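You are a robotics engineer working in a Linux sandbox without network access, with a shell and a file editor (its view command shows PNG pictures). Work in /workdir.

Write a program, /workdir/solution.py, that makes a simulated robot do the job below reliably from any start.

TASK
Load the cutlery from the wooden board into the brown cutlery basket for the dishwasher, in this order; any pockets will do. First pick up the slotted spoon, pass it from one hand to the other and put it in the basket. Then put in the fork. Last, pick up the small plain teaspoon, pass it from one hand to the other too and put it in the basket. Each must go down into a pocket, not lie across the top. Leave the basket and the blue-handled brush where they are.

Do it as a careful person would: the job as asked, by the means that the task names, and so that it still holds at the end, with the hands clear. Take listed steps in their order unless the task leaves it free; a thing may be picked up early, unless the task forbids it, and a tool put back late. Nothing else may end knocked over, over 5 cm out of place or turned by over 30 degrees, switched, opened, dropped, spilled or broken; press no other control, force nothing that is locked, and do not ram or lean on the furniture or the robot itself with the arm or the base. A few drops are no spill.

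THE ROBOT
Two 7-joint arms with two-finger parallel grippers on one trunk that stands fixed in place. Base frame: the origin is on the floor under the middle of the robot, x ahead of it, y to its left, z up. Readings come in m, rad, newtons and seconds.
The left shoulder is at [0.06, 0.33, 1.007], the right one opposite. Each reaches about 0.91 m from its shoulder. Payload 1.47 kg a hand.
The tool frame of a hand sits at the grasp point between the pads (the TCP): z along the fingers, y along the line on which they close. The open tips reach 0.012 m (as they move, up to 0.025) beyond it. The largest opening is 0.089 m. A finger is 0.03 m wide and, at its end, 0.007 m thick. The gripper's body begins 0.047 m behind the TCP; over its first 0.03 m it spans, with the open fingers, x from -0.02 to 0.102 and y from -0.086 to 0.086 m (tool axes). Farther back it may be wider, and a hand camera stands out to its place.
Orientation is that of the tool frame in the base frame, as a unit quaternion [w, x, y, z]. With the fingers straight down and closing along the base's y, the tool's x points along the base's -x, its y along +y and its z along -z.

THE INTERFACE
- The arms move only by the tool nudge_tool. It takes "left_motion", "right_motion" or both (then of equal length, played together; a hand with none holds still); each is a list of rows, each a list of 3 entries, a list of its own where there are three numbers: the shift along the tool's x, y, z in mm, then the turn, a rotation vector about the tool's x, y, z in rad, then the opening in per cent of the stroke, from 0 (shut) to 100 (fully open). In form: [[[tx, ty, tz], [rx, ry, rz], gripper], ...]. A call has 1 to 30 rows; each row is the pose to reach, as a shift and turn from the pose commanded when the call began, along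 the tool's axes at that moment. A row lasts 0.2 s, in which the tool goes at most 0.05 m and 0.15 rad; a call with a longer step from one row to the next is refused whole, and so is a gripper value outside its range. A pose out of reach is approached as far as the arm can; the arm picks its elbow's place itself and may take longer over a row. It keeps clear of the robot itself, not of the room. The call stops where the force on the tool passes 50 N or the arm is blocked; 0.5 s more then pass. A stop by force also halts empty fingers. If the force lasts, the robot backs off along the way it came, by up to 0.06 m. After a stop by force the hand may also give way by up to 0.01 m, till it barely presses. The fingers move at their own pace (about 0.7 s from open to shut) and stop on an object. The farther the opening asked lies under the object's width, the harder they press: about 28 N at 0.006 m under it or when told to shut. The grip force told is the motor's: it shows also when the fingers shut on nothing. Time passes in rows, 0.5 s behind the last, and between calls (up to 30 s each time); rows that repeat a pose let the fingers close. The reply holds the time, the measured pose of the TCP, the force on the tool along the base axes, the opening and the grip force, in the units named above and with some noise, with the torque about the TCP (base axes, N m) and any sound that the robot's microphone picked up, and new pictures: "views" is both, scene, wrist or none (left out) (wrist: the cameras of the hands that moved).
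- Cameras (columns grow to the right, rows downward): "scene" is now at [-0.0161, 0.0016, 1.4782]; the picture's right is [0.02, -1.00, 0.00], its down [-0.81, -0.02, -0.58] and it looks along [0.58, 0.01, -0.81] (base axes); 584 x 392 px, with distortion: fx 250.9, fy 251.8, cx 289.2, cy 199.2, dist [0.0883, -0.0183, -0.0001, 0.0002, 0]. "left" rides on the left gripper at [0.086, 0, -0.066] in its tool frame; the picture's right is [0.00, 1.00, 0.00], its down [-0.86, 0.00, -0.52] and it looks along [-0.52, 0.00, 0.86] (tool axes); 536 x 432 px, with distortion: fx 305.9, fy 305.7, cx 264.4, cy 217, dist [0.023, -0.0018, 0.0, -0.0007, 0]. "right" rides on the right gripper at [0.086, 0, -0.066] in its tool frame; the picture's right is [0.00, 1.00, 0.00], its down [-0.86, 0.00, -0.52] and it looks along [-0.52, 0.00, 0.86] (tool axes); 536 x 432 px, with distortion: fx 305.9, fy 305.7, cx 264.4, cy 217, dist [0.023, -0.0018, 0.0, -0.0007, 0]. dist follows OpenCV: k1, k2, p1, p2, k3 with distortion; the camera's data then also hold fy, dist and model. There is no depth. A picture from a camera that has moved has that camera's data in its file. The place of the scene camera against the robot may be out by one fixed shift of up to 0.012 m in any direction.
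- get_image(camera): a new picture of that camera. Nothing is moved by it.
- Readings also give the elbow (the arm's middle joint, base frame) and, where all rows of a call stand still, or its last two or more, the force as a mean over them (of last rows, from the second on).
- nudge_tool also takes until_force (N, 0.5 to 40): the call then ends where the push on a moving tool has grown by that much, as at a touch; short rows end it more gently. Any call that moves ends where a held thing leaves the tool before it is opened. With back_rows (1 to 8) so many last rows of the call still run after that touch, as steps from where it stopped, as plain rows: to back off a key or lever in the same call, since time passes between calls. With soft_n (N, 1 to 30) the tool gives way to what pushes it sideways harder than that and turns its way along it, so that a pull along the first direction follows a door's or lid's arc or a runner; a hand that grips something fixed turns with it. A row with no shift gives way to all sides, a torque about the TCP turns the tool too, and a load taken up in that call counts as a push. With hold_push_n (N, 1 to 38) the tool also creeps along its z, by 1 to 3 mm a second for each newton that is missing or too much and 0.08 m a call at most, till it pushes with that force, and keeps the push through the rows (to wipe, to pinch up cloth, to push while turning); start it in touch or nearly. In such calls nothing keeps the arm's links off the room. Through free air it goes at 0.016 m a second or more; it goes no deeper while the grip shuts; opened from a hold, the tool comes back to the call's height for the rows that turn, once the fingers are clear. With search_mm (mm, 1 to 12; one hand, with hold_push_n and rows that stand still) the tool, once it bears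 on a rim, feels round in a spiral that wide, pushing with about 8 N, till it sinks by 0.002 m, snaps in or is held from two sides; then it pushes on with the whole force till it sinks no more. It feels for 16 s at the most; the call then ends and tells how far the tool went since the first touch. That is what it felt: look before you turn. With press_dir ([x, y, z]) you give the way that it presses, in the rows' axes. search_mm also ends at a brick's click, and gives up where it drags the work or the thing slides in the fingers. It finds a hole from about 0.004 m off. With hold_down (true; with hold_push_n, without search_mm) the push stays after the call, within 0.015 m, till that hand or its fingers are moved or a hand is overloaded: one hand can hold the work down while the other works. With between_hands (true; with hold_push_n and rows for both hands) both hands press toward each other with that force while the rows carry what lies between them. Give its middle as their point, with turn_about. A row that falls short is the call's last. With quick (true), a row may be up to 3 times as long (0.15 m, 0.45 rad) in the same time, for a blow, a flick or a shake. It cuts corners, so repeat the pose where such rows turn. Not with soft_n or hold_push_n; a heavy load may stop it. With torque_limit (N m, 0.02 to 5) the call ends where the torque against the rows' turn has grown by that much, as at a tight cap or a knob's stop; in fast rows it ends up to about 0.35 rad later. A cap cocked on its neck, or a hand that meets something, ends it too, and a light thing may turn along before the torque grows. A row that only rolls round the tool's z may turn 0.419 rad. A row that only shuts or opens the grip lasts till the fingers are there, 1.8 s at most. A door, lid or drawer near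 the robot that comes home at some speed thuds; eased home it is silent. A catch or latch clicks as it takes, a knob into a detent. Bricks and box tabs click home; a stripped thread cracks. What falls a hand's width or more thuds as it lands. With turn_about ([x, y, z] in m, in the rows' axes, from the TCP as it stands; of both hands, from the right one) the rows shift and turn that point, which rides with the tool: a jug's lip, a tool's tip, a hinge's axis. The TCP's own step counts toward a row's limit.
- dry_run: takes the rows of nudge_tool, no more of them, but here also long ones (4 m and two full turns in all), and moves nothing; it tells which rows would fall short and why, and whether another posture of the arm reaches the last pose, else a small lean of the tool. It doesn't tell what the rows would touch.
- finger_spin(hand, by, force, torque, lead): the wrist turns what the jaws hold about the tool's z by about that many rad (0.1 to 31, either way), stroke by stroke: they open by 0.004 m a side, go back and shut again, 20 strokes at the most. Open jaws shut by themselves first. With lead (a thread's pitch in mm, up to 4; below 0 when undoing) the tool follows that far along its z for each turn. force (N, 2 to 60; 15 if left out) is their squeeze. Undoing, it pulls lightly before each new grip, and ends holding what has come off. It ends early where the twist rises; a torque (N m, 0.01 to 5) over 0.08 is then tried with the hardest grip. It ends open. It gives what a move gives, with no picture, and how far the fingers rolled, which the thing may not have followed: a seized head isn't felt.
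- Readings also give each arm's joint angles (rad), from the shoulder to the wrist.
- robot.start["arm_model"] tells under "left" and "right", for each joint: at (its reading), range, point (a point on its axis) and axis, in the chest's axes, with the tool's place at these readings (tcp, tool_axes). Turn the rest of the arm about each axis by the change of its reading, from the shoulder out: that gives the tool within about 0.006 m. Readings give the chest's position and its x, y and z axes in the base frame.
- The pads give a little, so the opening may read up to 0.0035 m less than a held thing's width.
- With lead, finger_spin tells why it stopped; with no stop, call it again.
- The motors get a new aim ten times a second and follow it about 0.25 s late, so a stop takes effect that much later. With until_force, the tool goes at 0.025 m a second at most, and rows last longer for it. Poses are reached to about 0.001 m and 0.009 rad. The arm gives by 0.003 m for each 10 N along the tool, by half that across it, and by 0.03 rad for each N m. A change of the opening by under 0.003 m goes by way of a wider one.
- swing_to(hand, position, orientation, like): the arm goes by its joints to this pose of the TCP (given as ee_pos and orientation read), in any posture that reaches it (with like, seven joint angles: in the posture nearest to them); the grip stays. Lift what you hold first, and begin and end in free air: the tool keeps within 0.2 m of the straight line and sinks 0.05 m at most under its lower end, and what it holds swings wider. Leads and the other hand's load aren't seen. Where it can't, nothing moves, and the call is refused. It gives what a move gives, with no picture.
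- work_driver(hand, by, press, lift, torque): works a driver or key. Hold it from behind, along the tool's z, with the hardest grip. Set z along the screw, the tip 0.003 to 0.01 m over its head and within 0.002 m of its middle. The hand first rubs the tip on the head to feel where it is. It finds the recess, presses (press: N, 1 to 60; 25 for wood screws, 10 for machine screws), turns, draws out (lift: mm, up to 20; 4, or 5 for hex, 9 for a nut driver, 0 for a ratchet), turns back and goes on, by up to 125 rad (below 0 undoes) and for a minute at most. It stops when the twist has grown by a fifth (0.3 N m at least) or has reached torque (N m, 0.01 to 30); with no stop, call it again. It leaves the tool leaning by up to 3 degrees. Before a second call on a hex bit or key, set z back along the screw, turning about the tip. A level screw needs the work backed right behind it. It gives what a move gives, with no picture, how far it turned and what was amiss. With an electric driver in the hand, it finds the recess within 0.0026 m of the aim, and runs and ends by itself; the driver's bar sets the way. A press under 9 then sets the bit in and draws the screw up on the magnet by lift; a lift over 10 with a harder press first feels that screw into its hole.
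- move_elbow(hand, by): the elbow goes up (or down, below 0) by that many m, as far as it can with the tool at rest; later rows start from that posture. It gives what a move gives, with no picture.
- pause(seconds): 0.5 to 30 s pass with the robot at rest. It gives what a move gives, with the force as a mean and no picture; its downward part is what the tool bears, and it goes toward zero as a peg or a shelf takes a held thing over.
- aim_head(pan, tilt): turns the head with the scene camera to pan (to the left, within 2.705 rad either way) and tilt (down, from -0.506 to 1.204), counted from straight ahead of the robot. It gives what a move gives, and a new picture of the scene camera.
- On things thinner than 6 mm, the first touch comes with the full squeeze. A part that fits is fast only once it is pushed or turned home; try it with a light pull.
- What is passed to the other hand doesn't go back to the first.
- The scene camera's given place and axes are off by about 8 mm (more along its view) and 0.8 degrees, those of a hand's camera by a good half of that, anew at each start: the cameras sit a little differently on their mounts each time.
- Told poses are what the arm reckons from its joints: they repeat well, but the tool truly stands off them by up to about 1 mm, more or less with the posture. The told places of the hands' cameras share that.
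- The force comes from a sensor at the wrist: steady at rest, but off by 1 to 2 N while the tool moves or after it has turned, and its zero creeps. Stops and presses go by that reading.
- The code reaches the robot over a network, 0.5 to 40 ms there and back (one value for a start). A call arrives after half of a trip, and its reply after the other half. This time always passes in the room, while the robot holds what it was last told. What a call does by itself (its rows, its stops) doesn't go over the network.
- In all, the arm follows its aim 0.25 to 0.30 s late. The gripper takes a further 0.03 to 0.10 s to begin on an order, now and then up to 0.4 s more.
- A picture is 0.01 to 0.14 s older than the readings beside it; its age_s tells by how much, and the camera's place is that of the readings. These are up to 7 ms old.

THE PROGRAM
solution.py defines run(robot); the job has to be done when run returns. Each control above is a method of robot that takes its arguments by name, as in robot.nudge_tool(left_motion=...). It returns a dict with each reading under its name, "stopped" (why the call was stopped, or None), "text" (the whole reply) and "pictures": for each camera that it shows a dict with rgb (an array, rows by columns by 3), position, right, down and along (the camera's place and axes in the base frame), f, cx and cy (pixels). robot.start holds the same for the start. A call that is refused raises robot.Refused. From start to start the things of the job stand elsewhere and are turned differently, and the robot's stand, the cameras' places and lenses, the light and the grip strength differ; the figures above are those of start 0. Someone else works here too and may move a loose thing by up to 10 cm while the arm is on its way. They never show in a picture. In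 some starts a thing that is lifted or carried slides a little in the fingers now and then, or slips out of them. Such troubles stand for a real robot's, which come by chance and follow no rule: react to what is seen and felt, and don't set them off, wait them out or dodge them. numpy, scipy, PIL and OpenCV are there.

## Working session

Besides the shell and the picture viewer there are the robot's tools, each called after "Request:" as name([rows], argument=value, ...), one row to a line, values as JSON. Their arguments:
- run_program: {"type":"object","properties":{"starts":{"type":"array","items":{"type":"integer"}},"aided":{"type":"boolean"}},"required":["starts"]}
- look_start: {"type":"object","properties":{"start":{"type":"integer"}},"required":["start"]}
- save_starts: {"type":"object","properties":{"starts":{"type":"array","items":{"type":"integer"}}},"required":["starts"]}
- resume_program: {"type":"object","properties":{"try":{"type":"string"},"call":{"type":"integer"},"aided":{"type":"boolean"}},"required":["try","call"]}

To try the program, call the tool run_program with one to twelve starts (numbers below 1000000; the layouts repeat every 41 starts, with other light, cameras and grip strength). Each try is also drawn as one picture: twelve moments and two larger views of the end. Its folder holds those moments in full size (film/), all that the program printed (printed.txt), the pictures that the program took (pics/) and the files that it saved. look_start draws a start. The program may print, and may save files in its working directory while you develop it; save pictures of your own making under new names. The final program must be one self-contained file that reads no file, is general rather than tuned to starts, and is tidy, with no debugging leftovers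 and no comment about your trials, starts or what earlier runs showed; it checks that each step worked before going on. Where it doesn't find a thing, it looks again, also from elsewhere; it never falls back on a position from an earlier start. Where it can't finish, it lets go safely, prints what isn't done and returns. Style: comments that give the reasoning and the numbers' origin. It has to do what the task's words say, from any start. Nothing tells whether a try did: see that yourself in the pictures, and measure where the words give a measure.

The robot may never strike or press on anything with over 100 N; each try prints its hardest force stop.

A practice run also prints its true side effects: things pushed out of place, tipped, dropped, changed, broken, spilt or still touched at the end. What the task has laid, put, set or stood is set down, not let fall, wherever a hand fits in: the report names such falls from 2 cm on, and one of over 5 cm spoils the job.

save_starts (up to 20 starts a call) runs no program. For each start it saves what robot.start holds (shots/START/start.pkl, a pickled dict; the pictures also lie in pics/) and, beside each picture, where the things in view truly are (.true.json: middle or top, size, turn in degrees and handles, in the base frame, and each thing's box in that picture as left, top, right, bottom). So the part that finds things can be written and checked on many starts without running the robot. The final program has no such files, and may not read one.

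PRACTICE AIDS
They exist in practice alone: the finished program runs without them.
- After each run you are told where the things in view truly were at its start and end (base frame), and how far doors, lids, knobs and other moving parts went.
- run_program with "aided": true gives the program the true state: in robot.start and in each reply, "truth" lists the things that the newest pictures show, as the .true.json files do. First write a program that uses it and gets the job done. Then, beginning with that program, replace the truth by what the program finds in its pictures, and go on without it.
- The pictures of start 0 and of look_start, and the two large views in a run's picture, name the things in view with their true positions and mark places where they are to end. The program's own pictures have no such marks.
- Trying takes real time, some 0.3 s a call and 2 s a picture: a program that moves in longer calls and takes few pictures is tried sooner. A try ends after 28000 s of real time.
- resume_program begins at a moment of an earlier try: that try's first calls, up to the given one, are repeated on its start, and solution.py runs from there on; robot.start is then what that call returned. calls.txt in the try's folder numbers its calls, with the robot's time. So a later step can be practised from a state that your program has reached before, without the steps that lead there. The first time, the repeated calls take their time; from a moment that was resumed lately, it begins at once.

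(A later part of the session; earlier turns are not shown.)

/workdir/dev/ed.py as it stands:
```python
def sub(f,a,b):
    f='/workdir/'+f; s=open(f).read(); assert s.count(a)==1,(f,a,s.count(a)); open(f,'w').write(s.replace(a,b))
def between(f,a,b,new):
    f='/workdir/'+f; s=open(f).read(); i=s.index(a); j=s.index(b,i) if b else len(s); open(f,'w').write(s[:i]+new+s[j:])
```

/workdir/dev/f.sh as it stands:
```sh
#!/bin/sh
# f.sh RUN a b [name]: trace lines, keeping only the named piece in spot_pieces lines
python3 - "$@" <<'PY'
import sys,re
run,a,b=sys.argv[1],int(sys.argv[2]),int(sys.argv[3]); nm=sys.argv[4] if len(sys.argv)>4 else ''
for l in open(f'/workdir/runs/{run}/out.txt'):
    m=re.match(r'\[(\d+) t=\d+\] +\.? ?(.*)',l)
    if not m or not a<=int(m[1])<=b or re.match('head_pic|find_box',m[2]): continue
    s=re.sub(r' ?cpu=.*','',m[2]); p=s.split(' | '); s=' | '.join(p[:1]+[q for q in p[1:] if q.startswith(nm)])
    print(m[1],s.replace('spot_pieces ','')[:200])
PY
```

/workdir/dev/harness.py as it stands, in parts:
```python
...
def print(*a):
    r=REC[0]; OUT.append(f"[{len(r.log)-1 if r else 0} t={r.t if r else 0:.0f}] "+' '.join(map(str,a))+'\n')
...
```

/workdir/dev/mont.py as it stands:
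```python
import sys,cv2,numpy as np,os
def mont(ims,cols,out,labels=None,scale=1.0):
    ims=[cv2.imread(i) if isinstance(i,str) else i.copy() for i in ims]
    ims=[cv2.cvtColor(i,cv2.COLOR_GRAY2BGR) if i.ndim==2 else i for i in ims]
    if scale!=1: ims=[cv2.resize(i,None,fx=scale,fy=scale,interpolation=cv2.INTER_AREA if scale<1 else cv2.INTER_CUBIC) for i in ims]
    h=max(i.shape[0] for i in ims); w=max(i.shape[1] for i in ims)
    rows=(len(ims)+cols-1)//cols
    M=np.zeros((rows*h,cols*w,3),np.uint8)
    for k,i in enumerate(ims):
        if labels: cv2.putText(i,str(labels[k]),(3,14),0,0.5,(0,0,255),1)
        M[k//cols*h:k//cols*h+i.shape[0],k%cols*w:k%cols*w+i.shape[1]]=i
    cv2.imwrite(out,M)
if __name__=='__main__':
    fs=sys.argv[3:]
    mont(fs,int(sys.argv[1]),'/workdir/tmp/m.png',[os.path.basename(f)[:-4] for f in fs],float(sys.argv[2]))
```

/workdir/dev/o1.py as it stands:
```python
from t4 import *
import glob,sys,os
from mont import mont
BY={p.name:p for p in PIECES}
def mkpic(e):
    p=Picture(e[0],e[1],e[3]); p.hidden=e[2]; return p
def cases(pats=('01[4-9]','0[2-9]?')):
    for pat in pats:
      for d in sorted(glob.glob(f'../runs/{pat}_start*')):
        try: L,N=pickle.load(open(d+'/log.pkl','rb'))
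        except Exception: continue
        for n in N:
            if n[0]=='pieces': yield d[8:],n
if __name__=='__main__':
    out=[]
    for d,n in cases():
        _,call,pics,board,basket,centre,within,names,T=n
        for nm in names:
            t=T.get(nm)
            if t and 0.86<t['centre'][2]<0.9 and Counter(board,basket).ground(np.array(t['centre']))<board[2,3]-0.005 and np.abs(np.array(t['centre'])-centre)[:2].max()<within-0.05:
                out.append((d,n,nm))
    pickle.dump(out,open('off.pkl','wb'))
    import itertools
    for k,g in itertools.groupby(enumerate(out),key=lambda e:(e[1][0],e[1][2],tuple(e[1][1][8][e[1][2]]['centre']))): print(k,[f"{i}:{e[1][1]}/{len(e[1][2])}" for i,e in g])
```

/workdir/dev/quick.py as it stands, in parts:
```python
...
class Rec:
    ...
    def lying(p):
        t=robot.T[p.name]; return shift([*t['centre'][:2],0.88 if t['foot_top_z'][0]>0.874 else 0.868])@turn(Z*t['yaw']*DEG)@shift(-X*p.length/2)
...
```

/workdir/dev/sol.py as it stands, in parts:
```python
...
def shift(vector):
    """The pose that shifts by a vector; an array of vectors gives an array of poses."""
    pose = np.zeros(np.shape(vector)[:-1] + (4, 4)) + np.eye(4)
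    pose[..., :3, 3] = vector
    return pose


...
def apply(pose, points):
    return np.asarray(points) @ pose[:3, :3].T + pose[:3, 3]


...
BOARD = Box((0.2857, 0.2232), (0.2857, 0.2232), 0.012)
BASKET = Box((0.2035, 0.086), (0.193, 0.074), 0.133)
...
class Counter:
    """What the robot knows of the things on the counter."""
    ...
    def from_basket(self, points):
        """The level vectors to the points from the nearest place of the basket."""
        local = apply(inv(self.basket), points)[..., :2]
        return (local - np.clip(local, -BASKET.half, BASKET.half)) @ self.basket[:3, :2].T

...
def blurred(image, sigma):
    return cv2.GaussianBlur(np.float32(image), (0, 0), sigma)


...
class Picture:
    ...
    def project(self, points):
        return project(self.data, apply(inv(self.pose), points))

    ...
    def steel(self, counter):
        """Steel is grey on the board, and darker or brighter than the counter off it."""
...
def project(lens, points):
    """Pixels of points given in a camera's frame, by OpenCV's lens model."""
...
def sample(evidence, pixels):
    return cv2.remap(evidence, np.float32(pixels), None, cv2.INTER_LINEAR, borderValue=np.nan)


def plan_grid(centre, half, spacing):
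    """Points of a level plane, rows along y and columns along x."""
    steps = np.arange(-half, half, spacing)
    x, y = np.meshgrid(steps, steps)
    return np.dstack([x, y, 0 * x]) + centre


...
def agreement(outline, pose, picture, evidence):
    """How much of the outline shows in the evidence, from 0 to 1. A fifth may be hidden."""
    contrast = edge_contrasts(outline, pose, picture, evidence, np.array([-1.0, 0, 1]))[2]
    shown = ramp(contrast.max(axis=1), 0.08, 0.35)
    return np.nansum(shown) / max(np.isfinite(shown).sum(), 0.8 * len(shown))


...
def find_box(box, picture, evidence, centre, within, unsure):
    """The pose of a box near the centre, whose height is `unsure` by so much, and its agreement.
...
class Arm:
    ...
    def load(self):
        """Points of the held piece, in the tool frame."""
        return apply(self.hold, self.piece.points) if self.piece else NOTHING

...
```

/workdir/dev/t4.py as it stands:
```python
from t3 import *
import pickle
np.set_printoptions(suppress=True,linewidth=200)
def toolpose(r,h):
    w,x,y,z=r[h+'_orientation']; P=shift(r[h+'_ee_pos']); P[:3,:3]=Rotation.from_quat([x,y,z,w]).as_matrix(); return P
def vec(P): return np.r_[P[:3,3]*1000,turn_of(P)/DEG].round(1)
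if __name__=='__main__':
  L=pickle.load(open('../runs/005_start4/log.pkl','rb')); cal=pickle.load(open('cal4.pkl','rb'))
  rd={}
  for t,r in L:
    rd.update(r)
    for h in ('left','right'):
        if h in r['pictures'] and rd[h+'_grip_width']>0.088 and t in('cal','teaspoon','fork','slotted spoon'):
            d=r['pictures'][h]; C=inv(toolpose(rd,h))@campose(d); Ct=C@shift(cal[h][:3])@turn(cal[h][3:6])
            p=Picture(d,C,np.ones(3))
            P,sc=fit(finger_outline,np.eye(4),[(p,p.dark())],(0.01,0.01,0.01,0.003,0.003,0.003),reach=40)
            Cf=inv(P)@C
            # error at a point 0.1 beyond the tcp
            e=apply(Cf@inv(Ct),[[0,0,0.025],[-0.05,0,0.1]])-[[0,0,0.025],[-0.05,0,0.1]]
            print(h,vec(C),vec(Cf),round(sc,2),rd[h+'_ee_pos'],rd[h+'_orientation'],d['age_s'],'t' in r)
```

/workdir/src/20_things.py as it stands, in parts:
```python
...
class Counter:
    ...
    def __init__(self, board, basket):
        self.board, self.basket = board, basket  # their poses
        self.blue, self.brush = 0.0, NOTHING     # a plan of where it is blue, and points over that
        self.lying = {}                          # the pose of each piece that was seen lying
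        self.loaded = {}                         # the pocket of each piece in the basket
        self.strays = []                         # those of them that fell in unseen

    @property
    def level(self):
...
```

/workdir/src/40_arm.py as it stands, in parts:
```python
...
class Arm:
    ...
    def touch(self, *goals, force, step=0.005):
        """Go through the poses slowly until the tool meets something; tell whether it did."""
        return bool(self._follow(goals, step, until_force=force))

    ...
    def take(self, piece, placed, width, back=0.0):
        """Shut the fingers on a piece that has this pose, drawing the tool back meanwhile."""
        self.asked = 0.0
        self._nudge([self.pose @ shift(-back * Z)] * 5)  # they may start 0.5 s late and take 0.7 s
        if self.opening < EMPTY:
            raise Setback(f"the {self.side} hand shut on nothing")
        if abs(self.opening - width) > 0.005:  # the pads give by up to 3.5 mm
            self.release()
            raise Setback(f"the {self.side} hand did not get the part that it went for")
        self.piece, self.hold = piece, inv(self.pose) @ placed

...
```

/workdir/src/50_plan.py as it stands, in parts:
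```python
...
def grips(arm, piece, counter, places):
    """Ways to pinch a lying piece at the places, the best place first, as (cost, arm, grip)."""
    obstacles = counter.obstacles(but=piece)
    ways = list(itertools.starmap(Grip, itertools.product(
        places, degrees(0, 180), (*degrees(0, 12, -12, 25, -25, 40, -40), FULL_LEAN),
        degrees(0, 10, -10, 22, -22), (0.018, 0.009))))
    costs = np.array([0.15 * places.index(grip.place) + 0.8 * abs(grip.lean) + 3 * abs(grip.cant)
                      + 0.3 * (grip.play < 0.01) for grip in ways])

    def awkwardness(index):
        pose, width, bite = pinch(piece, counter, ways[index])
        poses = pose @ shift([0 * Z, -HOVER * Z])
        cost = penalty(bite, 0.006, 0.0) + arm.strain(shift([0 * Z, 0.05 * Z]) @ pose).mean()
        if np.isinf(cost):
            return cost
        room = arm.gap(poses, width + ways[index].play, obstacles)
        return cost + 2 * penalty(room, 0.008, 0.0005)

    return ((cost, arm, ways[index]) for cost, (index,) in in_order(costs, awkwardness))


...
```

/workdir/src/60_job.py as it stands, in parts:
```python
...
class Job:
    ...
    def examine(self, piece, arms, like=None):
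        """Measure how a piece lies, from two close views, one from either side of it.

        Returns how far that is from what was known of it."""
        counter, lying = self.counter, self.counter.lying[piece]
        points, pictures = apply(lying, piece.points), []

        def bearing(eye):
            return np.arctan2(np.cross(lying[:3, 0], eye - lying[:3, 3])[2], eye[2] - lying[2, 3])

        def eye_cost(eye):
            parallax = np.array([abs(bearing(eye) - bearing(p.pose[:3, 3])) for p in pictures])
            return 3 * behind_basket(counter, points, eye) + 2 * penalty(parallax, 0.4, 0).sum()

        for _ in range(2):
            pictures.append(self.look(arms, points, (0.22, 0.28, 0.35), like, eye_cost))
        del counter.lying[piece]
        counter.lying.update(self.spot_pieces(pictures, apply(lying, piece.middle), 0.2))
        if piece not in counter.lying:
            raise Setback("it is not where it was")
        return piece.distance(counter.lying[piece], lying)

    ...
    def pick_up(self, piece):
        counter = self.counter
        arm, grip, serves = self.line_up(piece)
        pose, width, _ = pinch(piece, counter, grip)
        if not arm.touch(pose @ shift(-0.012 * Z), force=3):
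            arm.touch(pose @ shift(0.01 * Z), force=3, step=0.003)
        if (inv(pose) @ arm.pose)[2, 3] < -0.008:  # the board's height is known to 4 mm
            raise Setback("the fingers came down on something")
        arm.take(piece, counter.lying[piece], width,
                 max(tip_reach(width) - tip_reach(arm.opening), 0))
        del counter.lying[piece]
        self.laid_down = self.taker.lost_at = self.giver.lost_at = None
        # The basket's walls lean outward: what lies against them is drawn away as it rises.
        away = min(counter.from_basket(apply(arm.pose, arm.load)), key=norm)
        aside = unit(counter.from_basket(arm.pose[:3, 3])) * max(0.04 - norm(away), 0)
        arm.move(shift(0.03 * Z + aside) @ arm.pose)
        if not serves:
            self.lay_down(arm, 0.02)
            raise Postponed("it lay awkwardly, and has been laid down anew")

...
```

View /workdir/tmp/m.png

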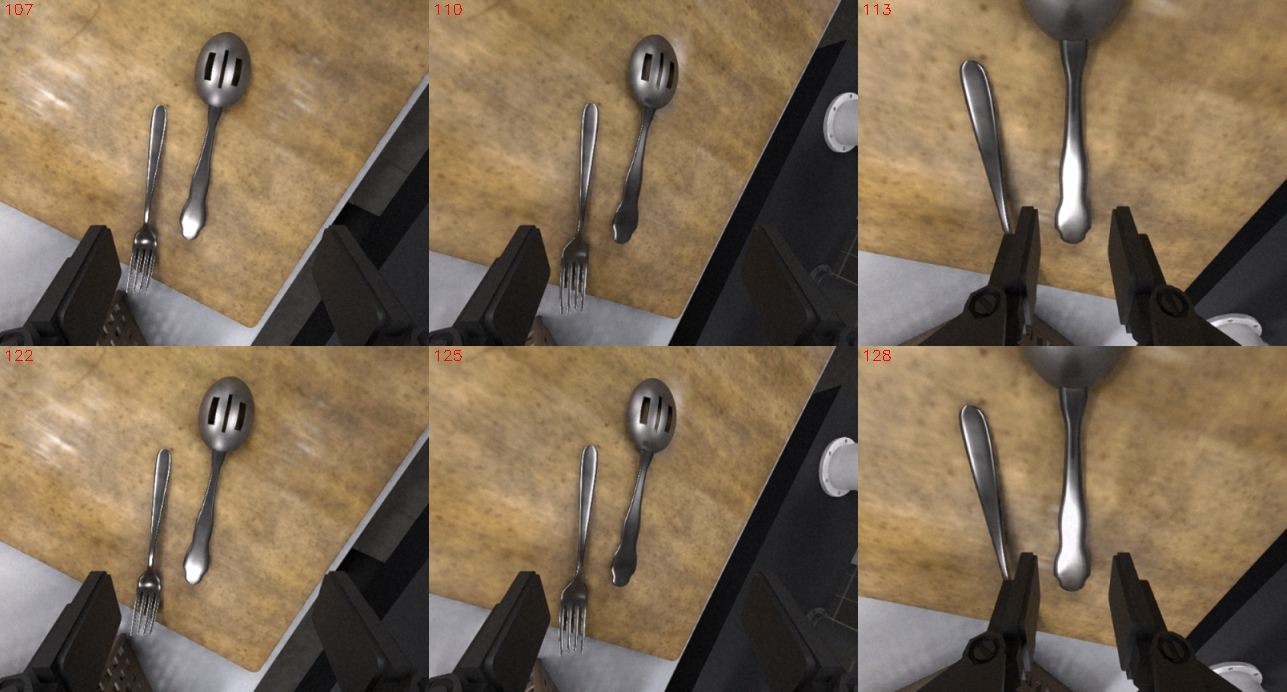

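```bash
cd /workdir/dev; cat > /tmp/e.py <<'EOF'
import sys; sys.path.insert(0,'/workdir/dev')
from ed import *
P='src/50_plan.py'; J='src/60_job.py'; T='src/20_things.py'; A='src/40_arm.py'
sub(A,'''        if abs(self.opening - width) > 0.005:  # the pads give by up to 3.5 mm
''','''        # The pads give by up to 3.5 mm, and their edge may catch a place where the piece flares.
        if not -0.005 < self.opening - width < 0.009:
''')
sub(T,'''        self.strays = []  ''','''        self.tried = []                          # the grip places tried since a grip last held
        self.strays = []  ''')
sub(T,'''        self.tried = []                          # the grip places tried since a grip last held
        self.strays = []                         # those of them that fell in unseen
''','''        self.strays = []                         # those of them that fell in unseen
        self.tried = []                          # the grips that have failed since one last held
''')
sub(P,'''    costs = np.array([0.15 * places.index(grip.place) + 0.8 * abs(grip.lean) + 3 * abs(grip.cant)
                      + 0.3 * (grip.play < 0.01) for grip in ways])
''','''    costs = np.array([0.15 * places.index(grip.place) + 0.8 * abs(grip.lean) + 3 * abs(grip.cant)
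                      + 0.3 * (grip.play < 0.01)
                      + 0.4 * sum(tried.place == grip.place for tried in counter.tried)
                      for grip in ways])
''')
sub(J,'''        if not arm.touch(pose @ shift(-0.012 * Z), force=3):
''','''        counter.tried.append(grip)
        if not arm.touch(pose @ shift(-0.012 * Z), force=3):
''')
sub(J,'''        del counter.lying[piece]
        self.laid_down =''','''        del counter.lying[piece], counter.tried[:]
        self.laid_down =''')
EOF
python3 /tmp/e.py; python3 show.py 022_start44 175 180 teas | grep -v dry_ | cut -c1-330; sh f.sh 022_start56 100 123 slot
```

```text
176 nudge {'right_motion': 22} t=330.5 p=[0.2802, -0.5304, 1.207] w=0.024 g=0.1 F=[0.3, 0.4, 0.3] q=[-0.5, -0.5, -0.1, 1.8, -0.1, 1.8, -0.7] [([0.589, -0.226, 0.978], -100.0, 45)]
178 nudge {'left_motion': 9} t=333.6 p=[0.57, -0.1698, 1.023] w=0.002 g=17.9 F=[0.4, 0.2, -0.7] q=[0.7, 0.7, 0.1, 1.0, 0.2, 1.2, 0.5] [([0.575, -0.211, 0.942], -71.0, 67)]
180 nudge {'left_motion': 19} t=336.6 p=[0.5759, -0.198, 1.0158] w=0.0 g=17.7 F=[-0.4, -1.9, -1.3] q=[1.0, 0.9, -0.2, 0.8, -0.4, 1.3, 0.4] {'stopped': 'stopped in row 11 (left hand): the held thing left the tool; the commanded pose is now the measured one'} [([0.623, -0.238, 0.887], -62.0, 13)]
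104 views 2 | slot [579, 28, 886] yaw -56 pitch -1 roll -1 err [-1, 1, -4] -1 tilt 0
107 still_lies True
108 touch left hit=False left [0, 0, 0] w=34.4
109 touch left hit=True left [0, 0, 9] w=34.7
110 take left slotted spoon w=18.0 at [556, 63, 907]
113 turn_upright 
117 touch left hit=False left [0, -1, 0] w=17.7
118 touch left hit=True left [16, 0, 4] w=17.0
120 put_in {'slotted spoon': 5}
123 measure_basket 
123 views 1
123 slotted spoon: in the basket
123 choose_grip right place 0.15 side/lean/cant [0.0, -25.0, 0.0] play 0.018
```

```bash
cd /workdir/dev; cat ../src/*.py > sol.py; python3 - <<'EOF'
from o1 import *
L,N=pickle.load(open('../runs/022_start46/log.pkl','rb')); ims=[];lab=[]
for n in N:
    if n[0]=='pieces' and 201<n[1]<=250:
        _,call,pics,board,basket,centre,within,names,T=n; c=Counter(board,basket); e=pics[0]
        p=mkpic(e); ev=p.steel(c); u,v=p.project(np.array(T['fork']['centre'])).astype(int); h=100
        if not(0<u<536 and 0<v<432): continue
        E=np.dstack([np.nan_to_num(ev)*255]*3).astype(np.uint8); E[np.isnan(ev)]=(90,0,0)
        for im in (e[0]['rgb'][...,::-1],E):
            ims.append(cv2.getRectSubPix(np.ascontiguousarray(im),(2*h,2*h),(float(u),float(v)))); lab.append(call)
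mont(ims,6,'../tmp/m.png',lab,1.2)
EOF
```

```text
(no output)
```

View /workdir/tmp/m.png

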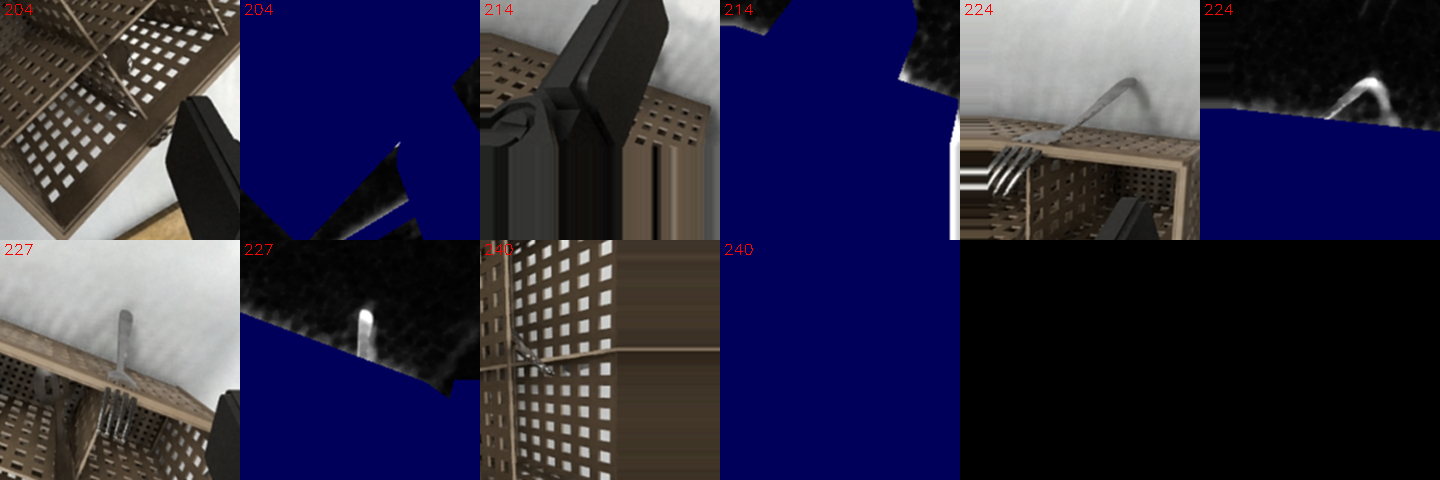

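```bash
cd /workdir/dev; cat > o6.py <<'EOF'
from o1 import *
import re
for d in sorted(glob.glob('../runs/0[1-9]?_start*')):
    if not os.path.exists(d+'/out.txt') or d[8:11]<(sys.argv[1] if len(sys.argv)>1 else '016'): continue
    txt=open(d+'/out.txt').read(); ends=[int(m) for m in re.findall(r'\[(\d+) t=\d+\][^\n]*nowhere else',txt)]
    slips=[int(m) for m in re.findall(r'\[(\d+) t=\d+\][^\n]*slipped',txt)]
    if not ends: continue
    L,N=pickle.load(open(d+'/log.pkl','rb'))
    for e in ends:
        a=max(s for s in slips if s<e); tr=[]
        for n in N:
            if n[0]=='pieces' and a<n[1]<=e and len(n[2])==1:
                _,call,pics,board,basket,centre,within,names,T=n; c=Counter(board,basket); p=mkpic(pics[0])
                grid=plan_grid(basket[:3,3]-BASKET.height*Z,0.33,0.002); tr.append(sample(p.steel(c),p.project(grid)))
        tr=np.array(tr); dist=norm(c.from_basket(grid),axis=2)
        onb=(np.abs(apply(inv(board),grid)[...,:2])<BOARD.half).all(2)
        s=f"{d[8:]} {e} n={len(tr)}"
        for m in (np.nansum(tr,0)/(np.isfinite(tr).sum(0)+1),):
          for sg in(1,2):
            for mask in ((dist<0.1)&(dist>0.005),(dist<0.1)&(dist>0.005)&~onb):
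              b=blurred(m*mask,sg); k=np.unravel_index(b.argmax(),b.shape); s+=f" | {b.max():.2f} {np.round(apply(inv(basket),grid[k])[:2]*1000)}"
        print(s)
EOF
python3 o6.py
```

```text
016_start14 161 n=10 | 0.41 [-262.  156.] | 0.41 [-262.  156.] | 0.31 [-259.  157.] | 0.31 [-259.  157.]
016_start7 207 n=11 | 0.40 [-155. -163.] | 0.40 [-155. -163.] | 0.29 [-154. -161.] | 0.29 [-154. -161.]
018_start16 191 n=11 | 0.58 [-264. -111.] | 0.58 [-264. -111.] | 0.43 [-262. -110.] | 0.43 [-262. -110.]
019_start10 282 n=11 | 0.28 [  16. -182.] | 0.28 [  16. -182.] | 0.22 [  14. -182.] | 0.22 [  14. -182.]
019_start13 176 n=11 | 0.42 [-263.  131.] | 0.42 [-263.  131.] | 0.29 [176. 102.] | 0.29 [176. 102.]
020_start9 254 n=11 | 0.29 [-241.   12.] | 0.29 [-241.   12.] | 0.21 [-243.   10.] | 0.21 [-243.   10.]
020_start9 403 n=11 | 0.31 [-29. 184.] | 0.31 [-29. 184.] | 0.20 [-29. 182.] | 0.20 [-29. 182.]
022_start46 184 n=11 | 0.51 [-211.  -34.] | 0.51 [-211.  -34.] | 0.39 [-213.  -33.] | 0.39 [-213.  -33.]
022_start46 250 n=11 | 0.65 [-108. -121.] | 0.65 [-108. -121.] | 0.53 [-109. -120.] | 0.53 [-109. -120.]
022_start58 170 n=11 | 0.74 [-190. -130.] | 0.62 [-224. -119.] | 0.70 [-190. -130.] | 0.51 [-226. -121.]
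```

```bash
cd /workdir/dev; cat > o7.py <<'EOF'
from o1 import *
rng=np.random.default_rng(0); R={d:[] for d in(0,0.02,0.04,0.08)}
for d in sorted(glob.glob('../runs/0[12]?_start*')):
    if d[8:11]<'016': continue
    L,N=pickle.load(open(d+'/log.pkl','rb'))
    for n in N:
        if n[0]!='head': continue
        p=mkpic(n[2]); ev=p.basket()
        for s in R:
            a=rng.uniform(0,7); known=shift([s*np.cos(a),s*np.sin(a),0])@n[3]
            b,seen=find_box(BASKET,p,ev,known[:3,3],0.4,0)
            R[s].append((norm((b-known)[:3,3]),seen-agreement(BASKET.outline,known,p,ev),seen))
for s,r in R.items():
    r=np.array(r); print(s,len(r),'alarm',((r[:,0]>0.012)&(r[:,1]>0.05)).sum(),'dist',np.percentile(r[:,0],[5,50,95,100]).round(3),'gain',np.percentile(r[:,1],[0,5,50,95,100]).round(2),'seen',r[:,2].min().round(2))
EOF
python3 o7.py
```

```text
0 65 alarm 0 dist [0.    0.001 0.005 0.172] gain [-0.07 -0.01  0.    0.05  0.17] seen 0.29
0.02 65 alarm 65 dist [0.016 0.02  0.022 0.192] gain [0.14 0.24 0.64 0.82 0.91] seen 0.29
0.04 65 alarm 65 dist [0.038 0.04  0.042 0.202] gain [0.13 0.42 0.82 0.97 0.98] seen 0.29
0.08 65 alarm 65 dist [0.079 0.08  0.083 0.209] gain [0.21 0.49 0.89 0.99 0.99] seen 0.29
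```

```bash
cd /workdir; ls; ls src dev; wc -l src/*.py; cat dev/mk.sh; cat dev/harness.py
```

```text
dev
pics
runs
shots
solution.py
src
start0
tmp
dev:
a1.py
b1.py
b2.py
b3.py
base0.py
c1.py
cal4.pkl
calib.py
cam.py
data.py
ed.py
f.sh
h1.py
harness.py
j1.py
mk.sh
mont.py
o1.py
o2.py
o3.py
o4.py
o5.py
o6.py
o7.py
off.pkl
p1.py
p2.py
quick.py
show.py
sl.py
sol.py
sum.py
t1.py
t2.py
t3.py
t4.py
t5.py
thr.pkl
v1.py
v2.py
x_drop.py
x_inj.py
x_wall.py

src:
10_geometry.py
20_things.py
30_vision.py
40_arm.py
50_plan.py
60_job.py
   83 src/10_geometry.py
  193 src/20_things.py
  330 src/30_vision.py
  271 src/40_arm.py
  287 src/50_plan.py
  427 src/60_job.py
 1591 total
#!/bin/sh
cd /workdir && cat src/*.py > dev/sol.py && cat src/*.py dev/harness.py $1 > solution.py && python3 -c "import solution" && rm -rf __pycache__


# ======================= dev harness =======================
import pickle, time, traceback, functools, builtins
OUT=[]; REC=[None]
def print(*a):
    r=REC[0]; OUT.append(f"[{len(r.log)-1 if r else 0} t={r.t if r else 0:.0f}] "+' '.join(map(str,a))+'\n')
class Rec:
    def __init__(s,r): s._r=r; s.start=r.start; s.Refused=r.Refused; s.log=[('start',{},r.start)]; s.T={}; s.t=0; s.notes=[]; s.note(r.start)
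    def note(s,rep):
        for t in rep.get('truth',[]): s.T[t['name']]=t
        s.t=rep.get('t',s.t)
    def __getattr__(s,n):
        f=getattr(s._r,n)
        def g(**kw):
            if n=='nudge_tool': inject(s,kw)
            rep=f(**kw); s.log.append((n,kw,rep)); s.note(rep); return rep
        return g
INJECT=[0.0,0]; JOB=[None]
def inject(s,kw):
    j=JOB[0]; a=j and j.holder()
    if 'rng' not in vars(s): s.rng=np.random.default_rng(int(s.start['pictures']['scene']['rgb'].sum())); s.drops={}
    rows=a and kw.get(a.side+'_motion')
    if rows and len(rows)>7 and 'until_force' not in kw and s.drops.get((a,a.piece),0)<INJECT[1] and s.rng.random()<INJECT[0]:
        k=s.rng.integers(0,len(rows)-3); s.drops[a,a.piece]=s.drops.get((a,a.piece),0)+1
        del rows[k+6:]
        rows+=[list(rows[-1]) for _ in range(min(k+9,30)-len(rows))]
        for r in rows[k:-3]: r[2]=100*(a.opening+0.012)/STROKE
        print('INJECT',a.side,k)
_ji=Job.__init__
def _jinit(s,r): _ji(s,r); JOB[0]=s
Job.__init__=_jinit
def traced(owner,name,show=None):
    f=getattr(owner,name) if not isinstance(owner,dict) else owner[name]
    @functools.wraps(f)
    def g(*a,**k):
        t0=time.process_time(); r=f(*a,**k)
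        print('  .',name,show(r,*a,**k) if show else '',f'cpu={time.process_time()-t0:.1f}'); return r
    if isinstance(owner,dict): owner[name]=g
    else: setattr(owner,name,g)
def mm(v): return np.round(np.asarray(v)*1000).astype(int).tolist()
def pstr(P): return f"{mm(P[:3,3])} yaw {yaw_of(P[:,0])/DEG:.1f}"
def _pieces(r,job,pics,centre,within):
    import copy
    c=job.counter
    REC[0].notes.append(('pieces',len(REC[0].log)-1,[(p.data,p.pose,p.hidden,p._cast) for p in pics],c.board.copy(),c.basket.copy(),centre,within,[p.name for p in PIECES if p not in c.loaded],copy.deepcopy(REC[0].T)))
    s=f"views {len(pics)}"
    for p,P in r.items():
        t=REC[0].T.get(p.name); m=apply(P,p.middle)
        s+=f" | {p.name[:4]} {mm(m)} yaw {yaw_of(P[:,0])/DEG:.0f} pitch {np.arcsin(P[2,0])/DEG:.0f} roll {np.arctan2(P[2,1],P[2,2])/DEG:.0f}"
        if t: s+=f" err {mm(m-t['centre'])} {wrap(yaw_of(P[:,0])-t['yaw']*DEG)/DEG:.0f} tilt {t['tilt']}"
    return s
_pi=Picture.__init__
def _pinit(s,data,pose,cast): _pi(s,data,pose,cast); s._cast=cast
Picture.__init__=_pinit
traced(globals(),'find_box',lambda r,*a:f"{pstr(r[0])} seen {r[1]:.2f}")
traced(Job,'spot_pieces',_pieces)
traced(Job,'survey',lambda r,j:f"board {pstr(j.counter.board)} basket {pstr(j.counter.basket)} TRUE {[(t['centre'],t['yaw']) for n,t in REC[0].T.items() if 'board' in n or 'basket' in n]}")
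traced(Job,'choose_grip',lambda r,j,p:f"{r[0].side} place {r[1].place} side/lean/cant {np.round(np.array(r[1][1:4])/DEG).tolist()} play {r[1].play}")
traced(Arm,'take',lambda r,a,p,*x:f"{a.side} {p.name} w={a.opening*1000:.1f} at {mm(a.pose[:3,3])}")
traced(Arm,'touch',lambda r,a,*g,**k:f"{a.side} hit={r} left {mm((inv(a.pose)@g[-1])[:3,3])} w={a.opening*1000:.1f}")
for n in ('pass_over','lay_down','turn_upright'): traced(Job,n)
traced(Arm,'drag',lambda r,a,s,**k:f'{mm(s)} at {mm(a.pose[:3,3])} z {np.round(a.pose[:3,2],2)} x {np.round(a.pose[:3,0],2)}')
traced(Job,'put_in',lambda r,j,a:str({p.name:k for p,k in j.counter.loaded.items()}))
def _mb(r,j):
    REC[0].notes.append(('basket',len(REC[0].log)-1,(r.data,r.pose,r.hidden,r._cast),j.counter.basket.copy(),{p.name:k for p,k in j.counter.loaded.items()})); return ''
traced(Job,'measure_basket',_mb)
traced(Job,'still_lies',lambda r,*a:str(r))
def _hp(r,j,rep):
    if j.counter: REC[0].notes.append(('head',len(REC[0].log)-1,(r.data,r.pose,r.hidden,r._cast),j.counter.basket.copy()))
    return ''
traced(Job,'head_picture',_hp)
_run=run
def run(robot):
    REC[0]=robot=Rec(robot)
    try: _run(robot)
    except Exception: print(traceback.format_exc())
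    finally:
        print('END cpu',round(time.process_time()))
        pickle.dump((robot.log,robot.notes),open('log.pkl','wb')); open('out.txt','w').write(''.join(OUT))
```

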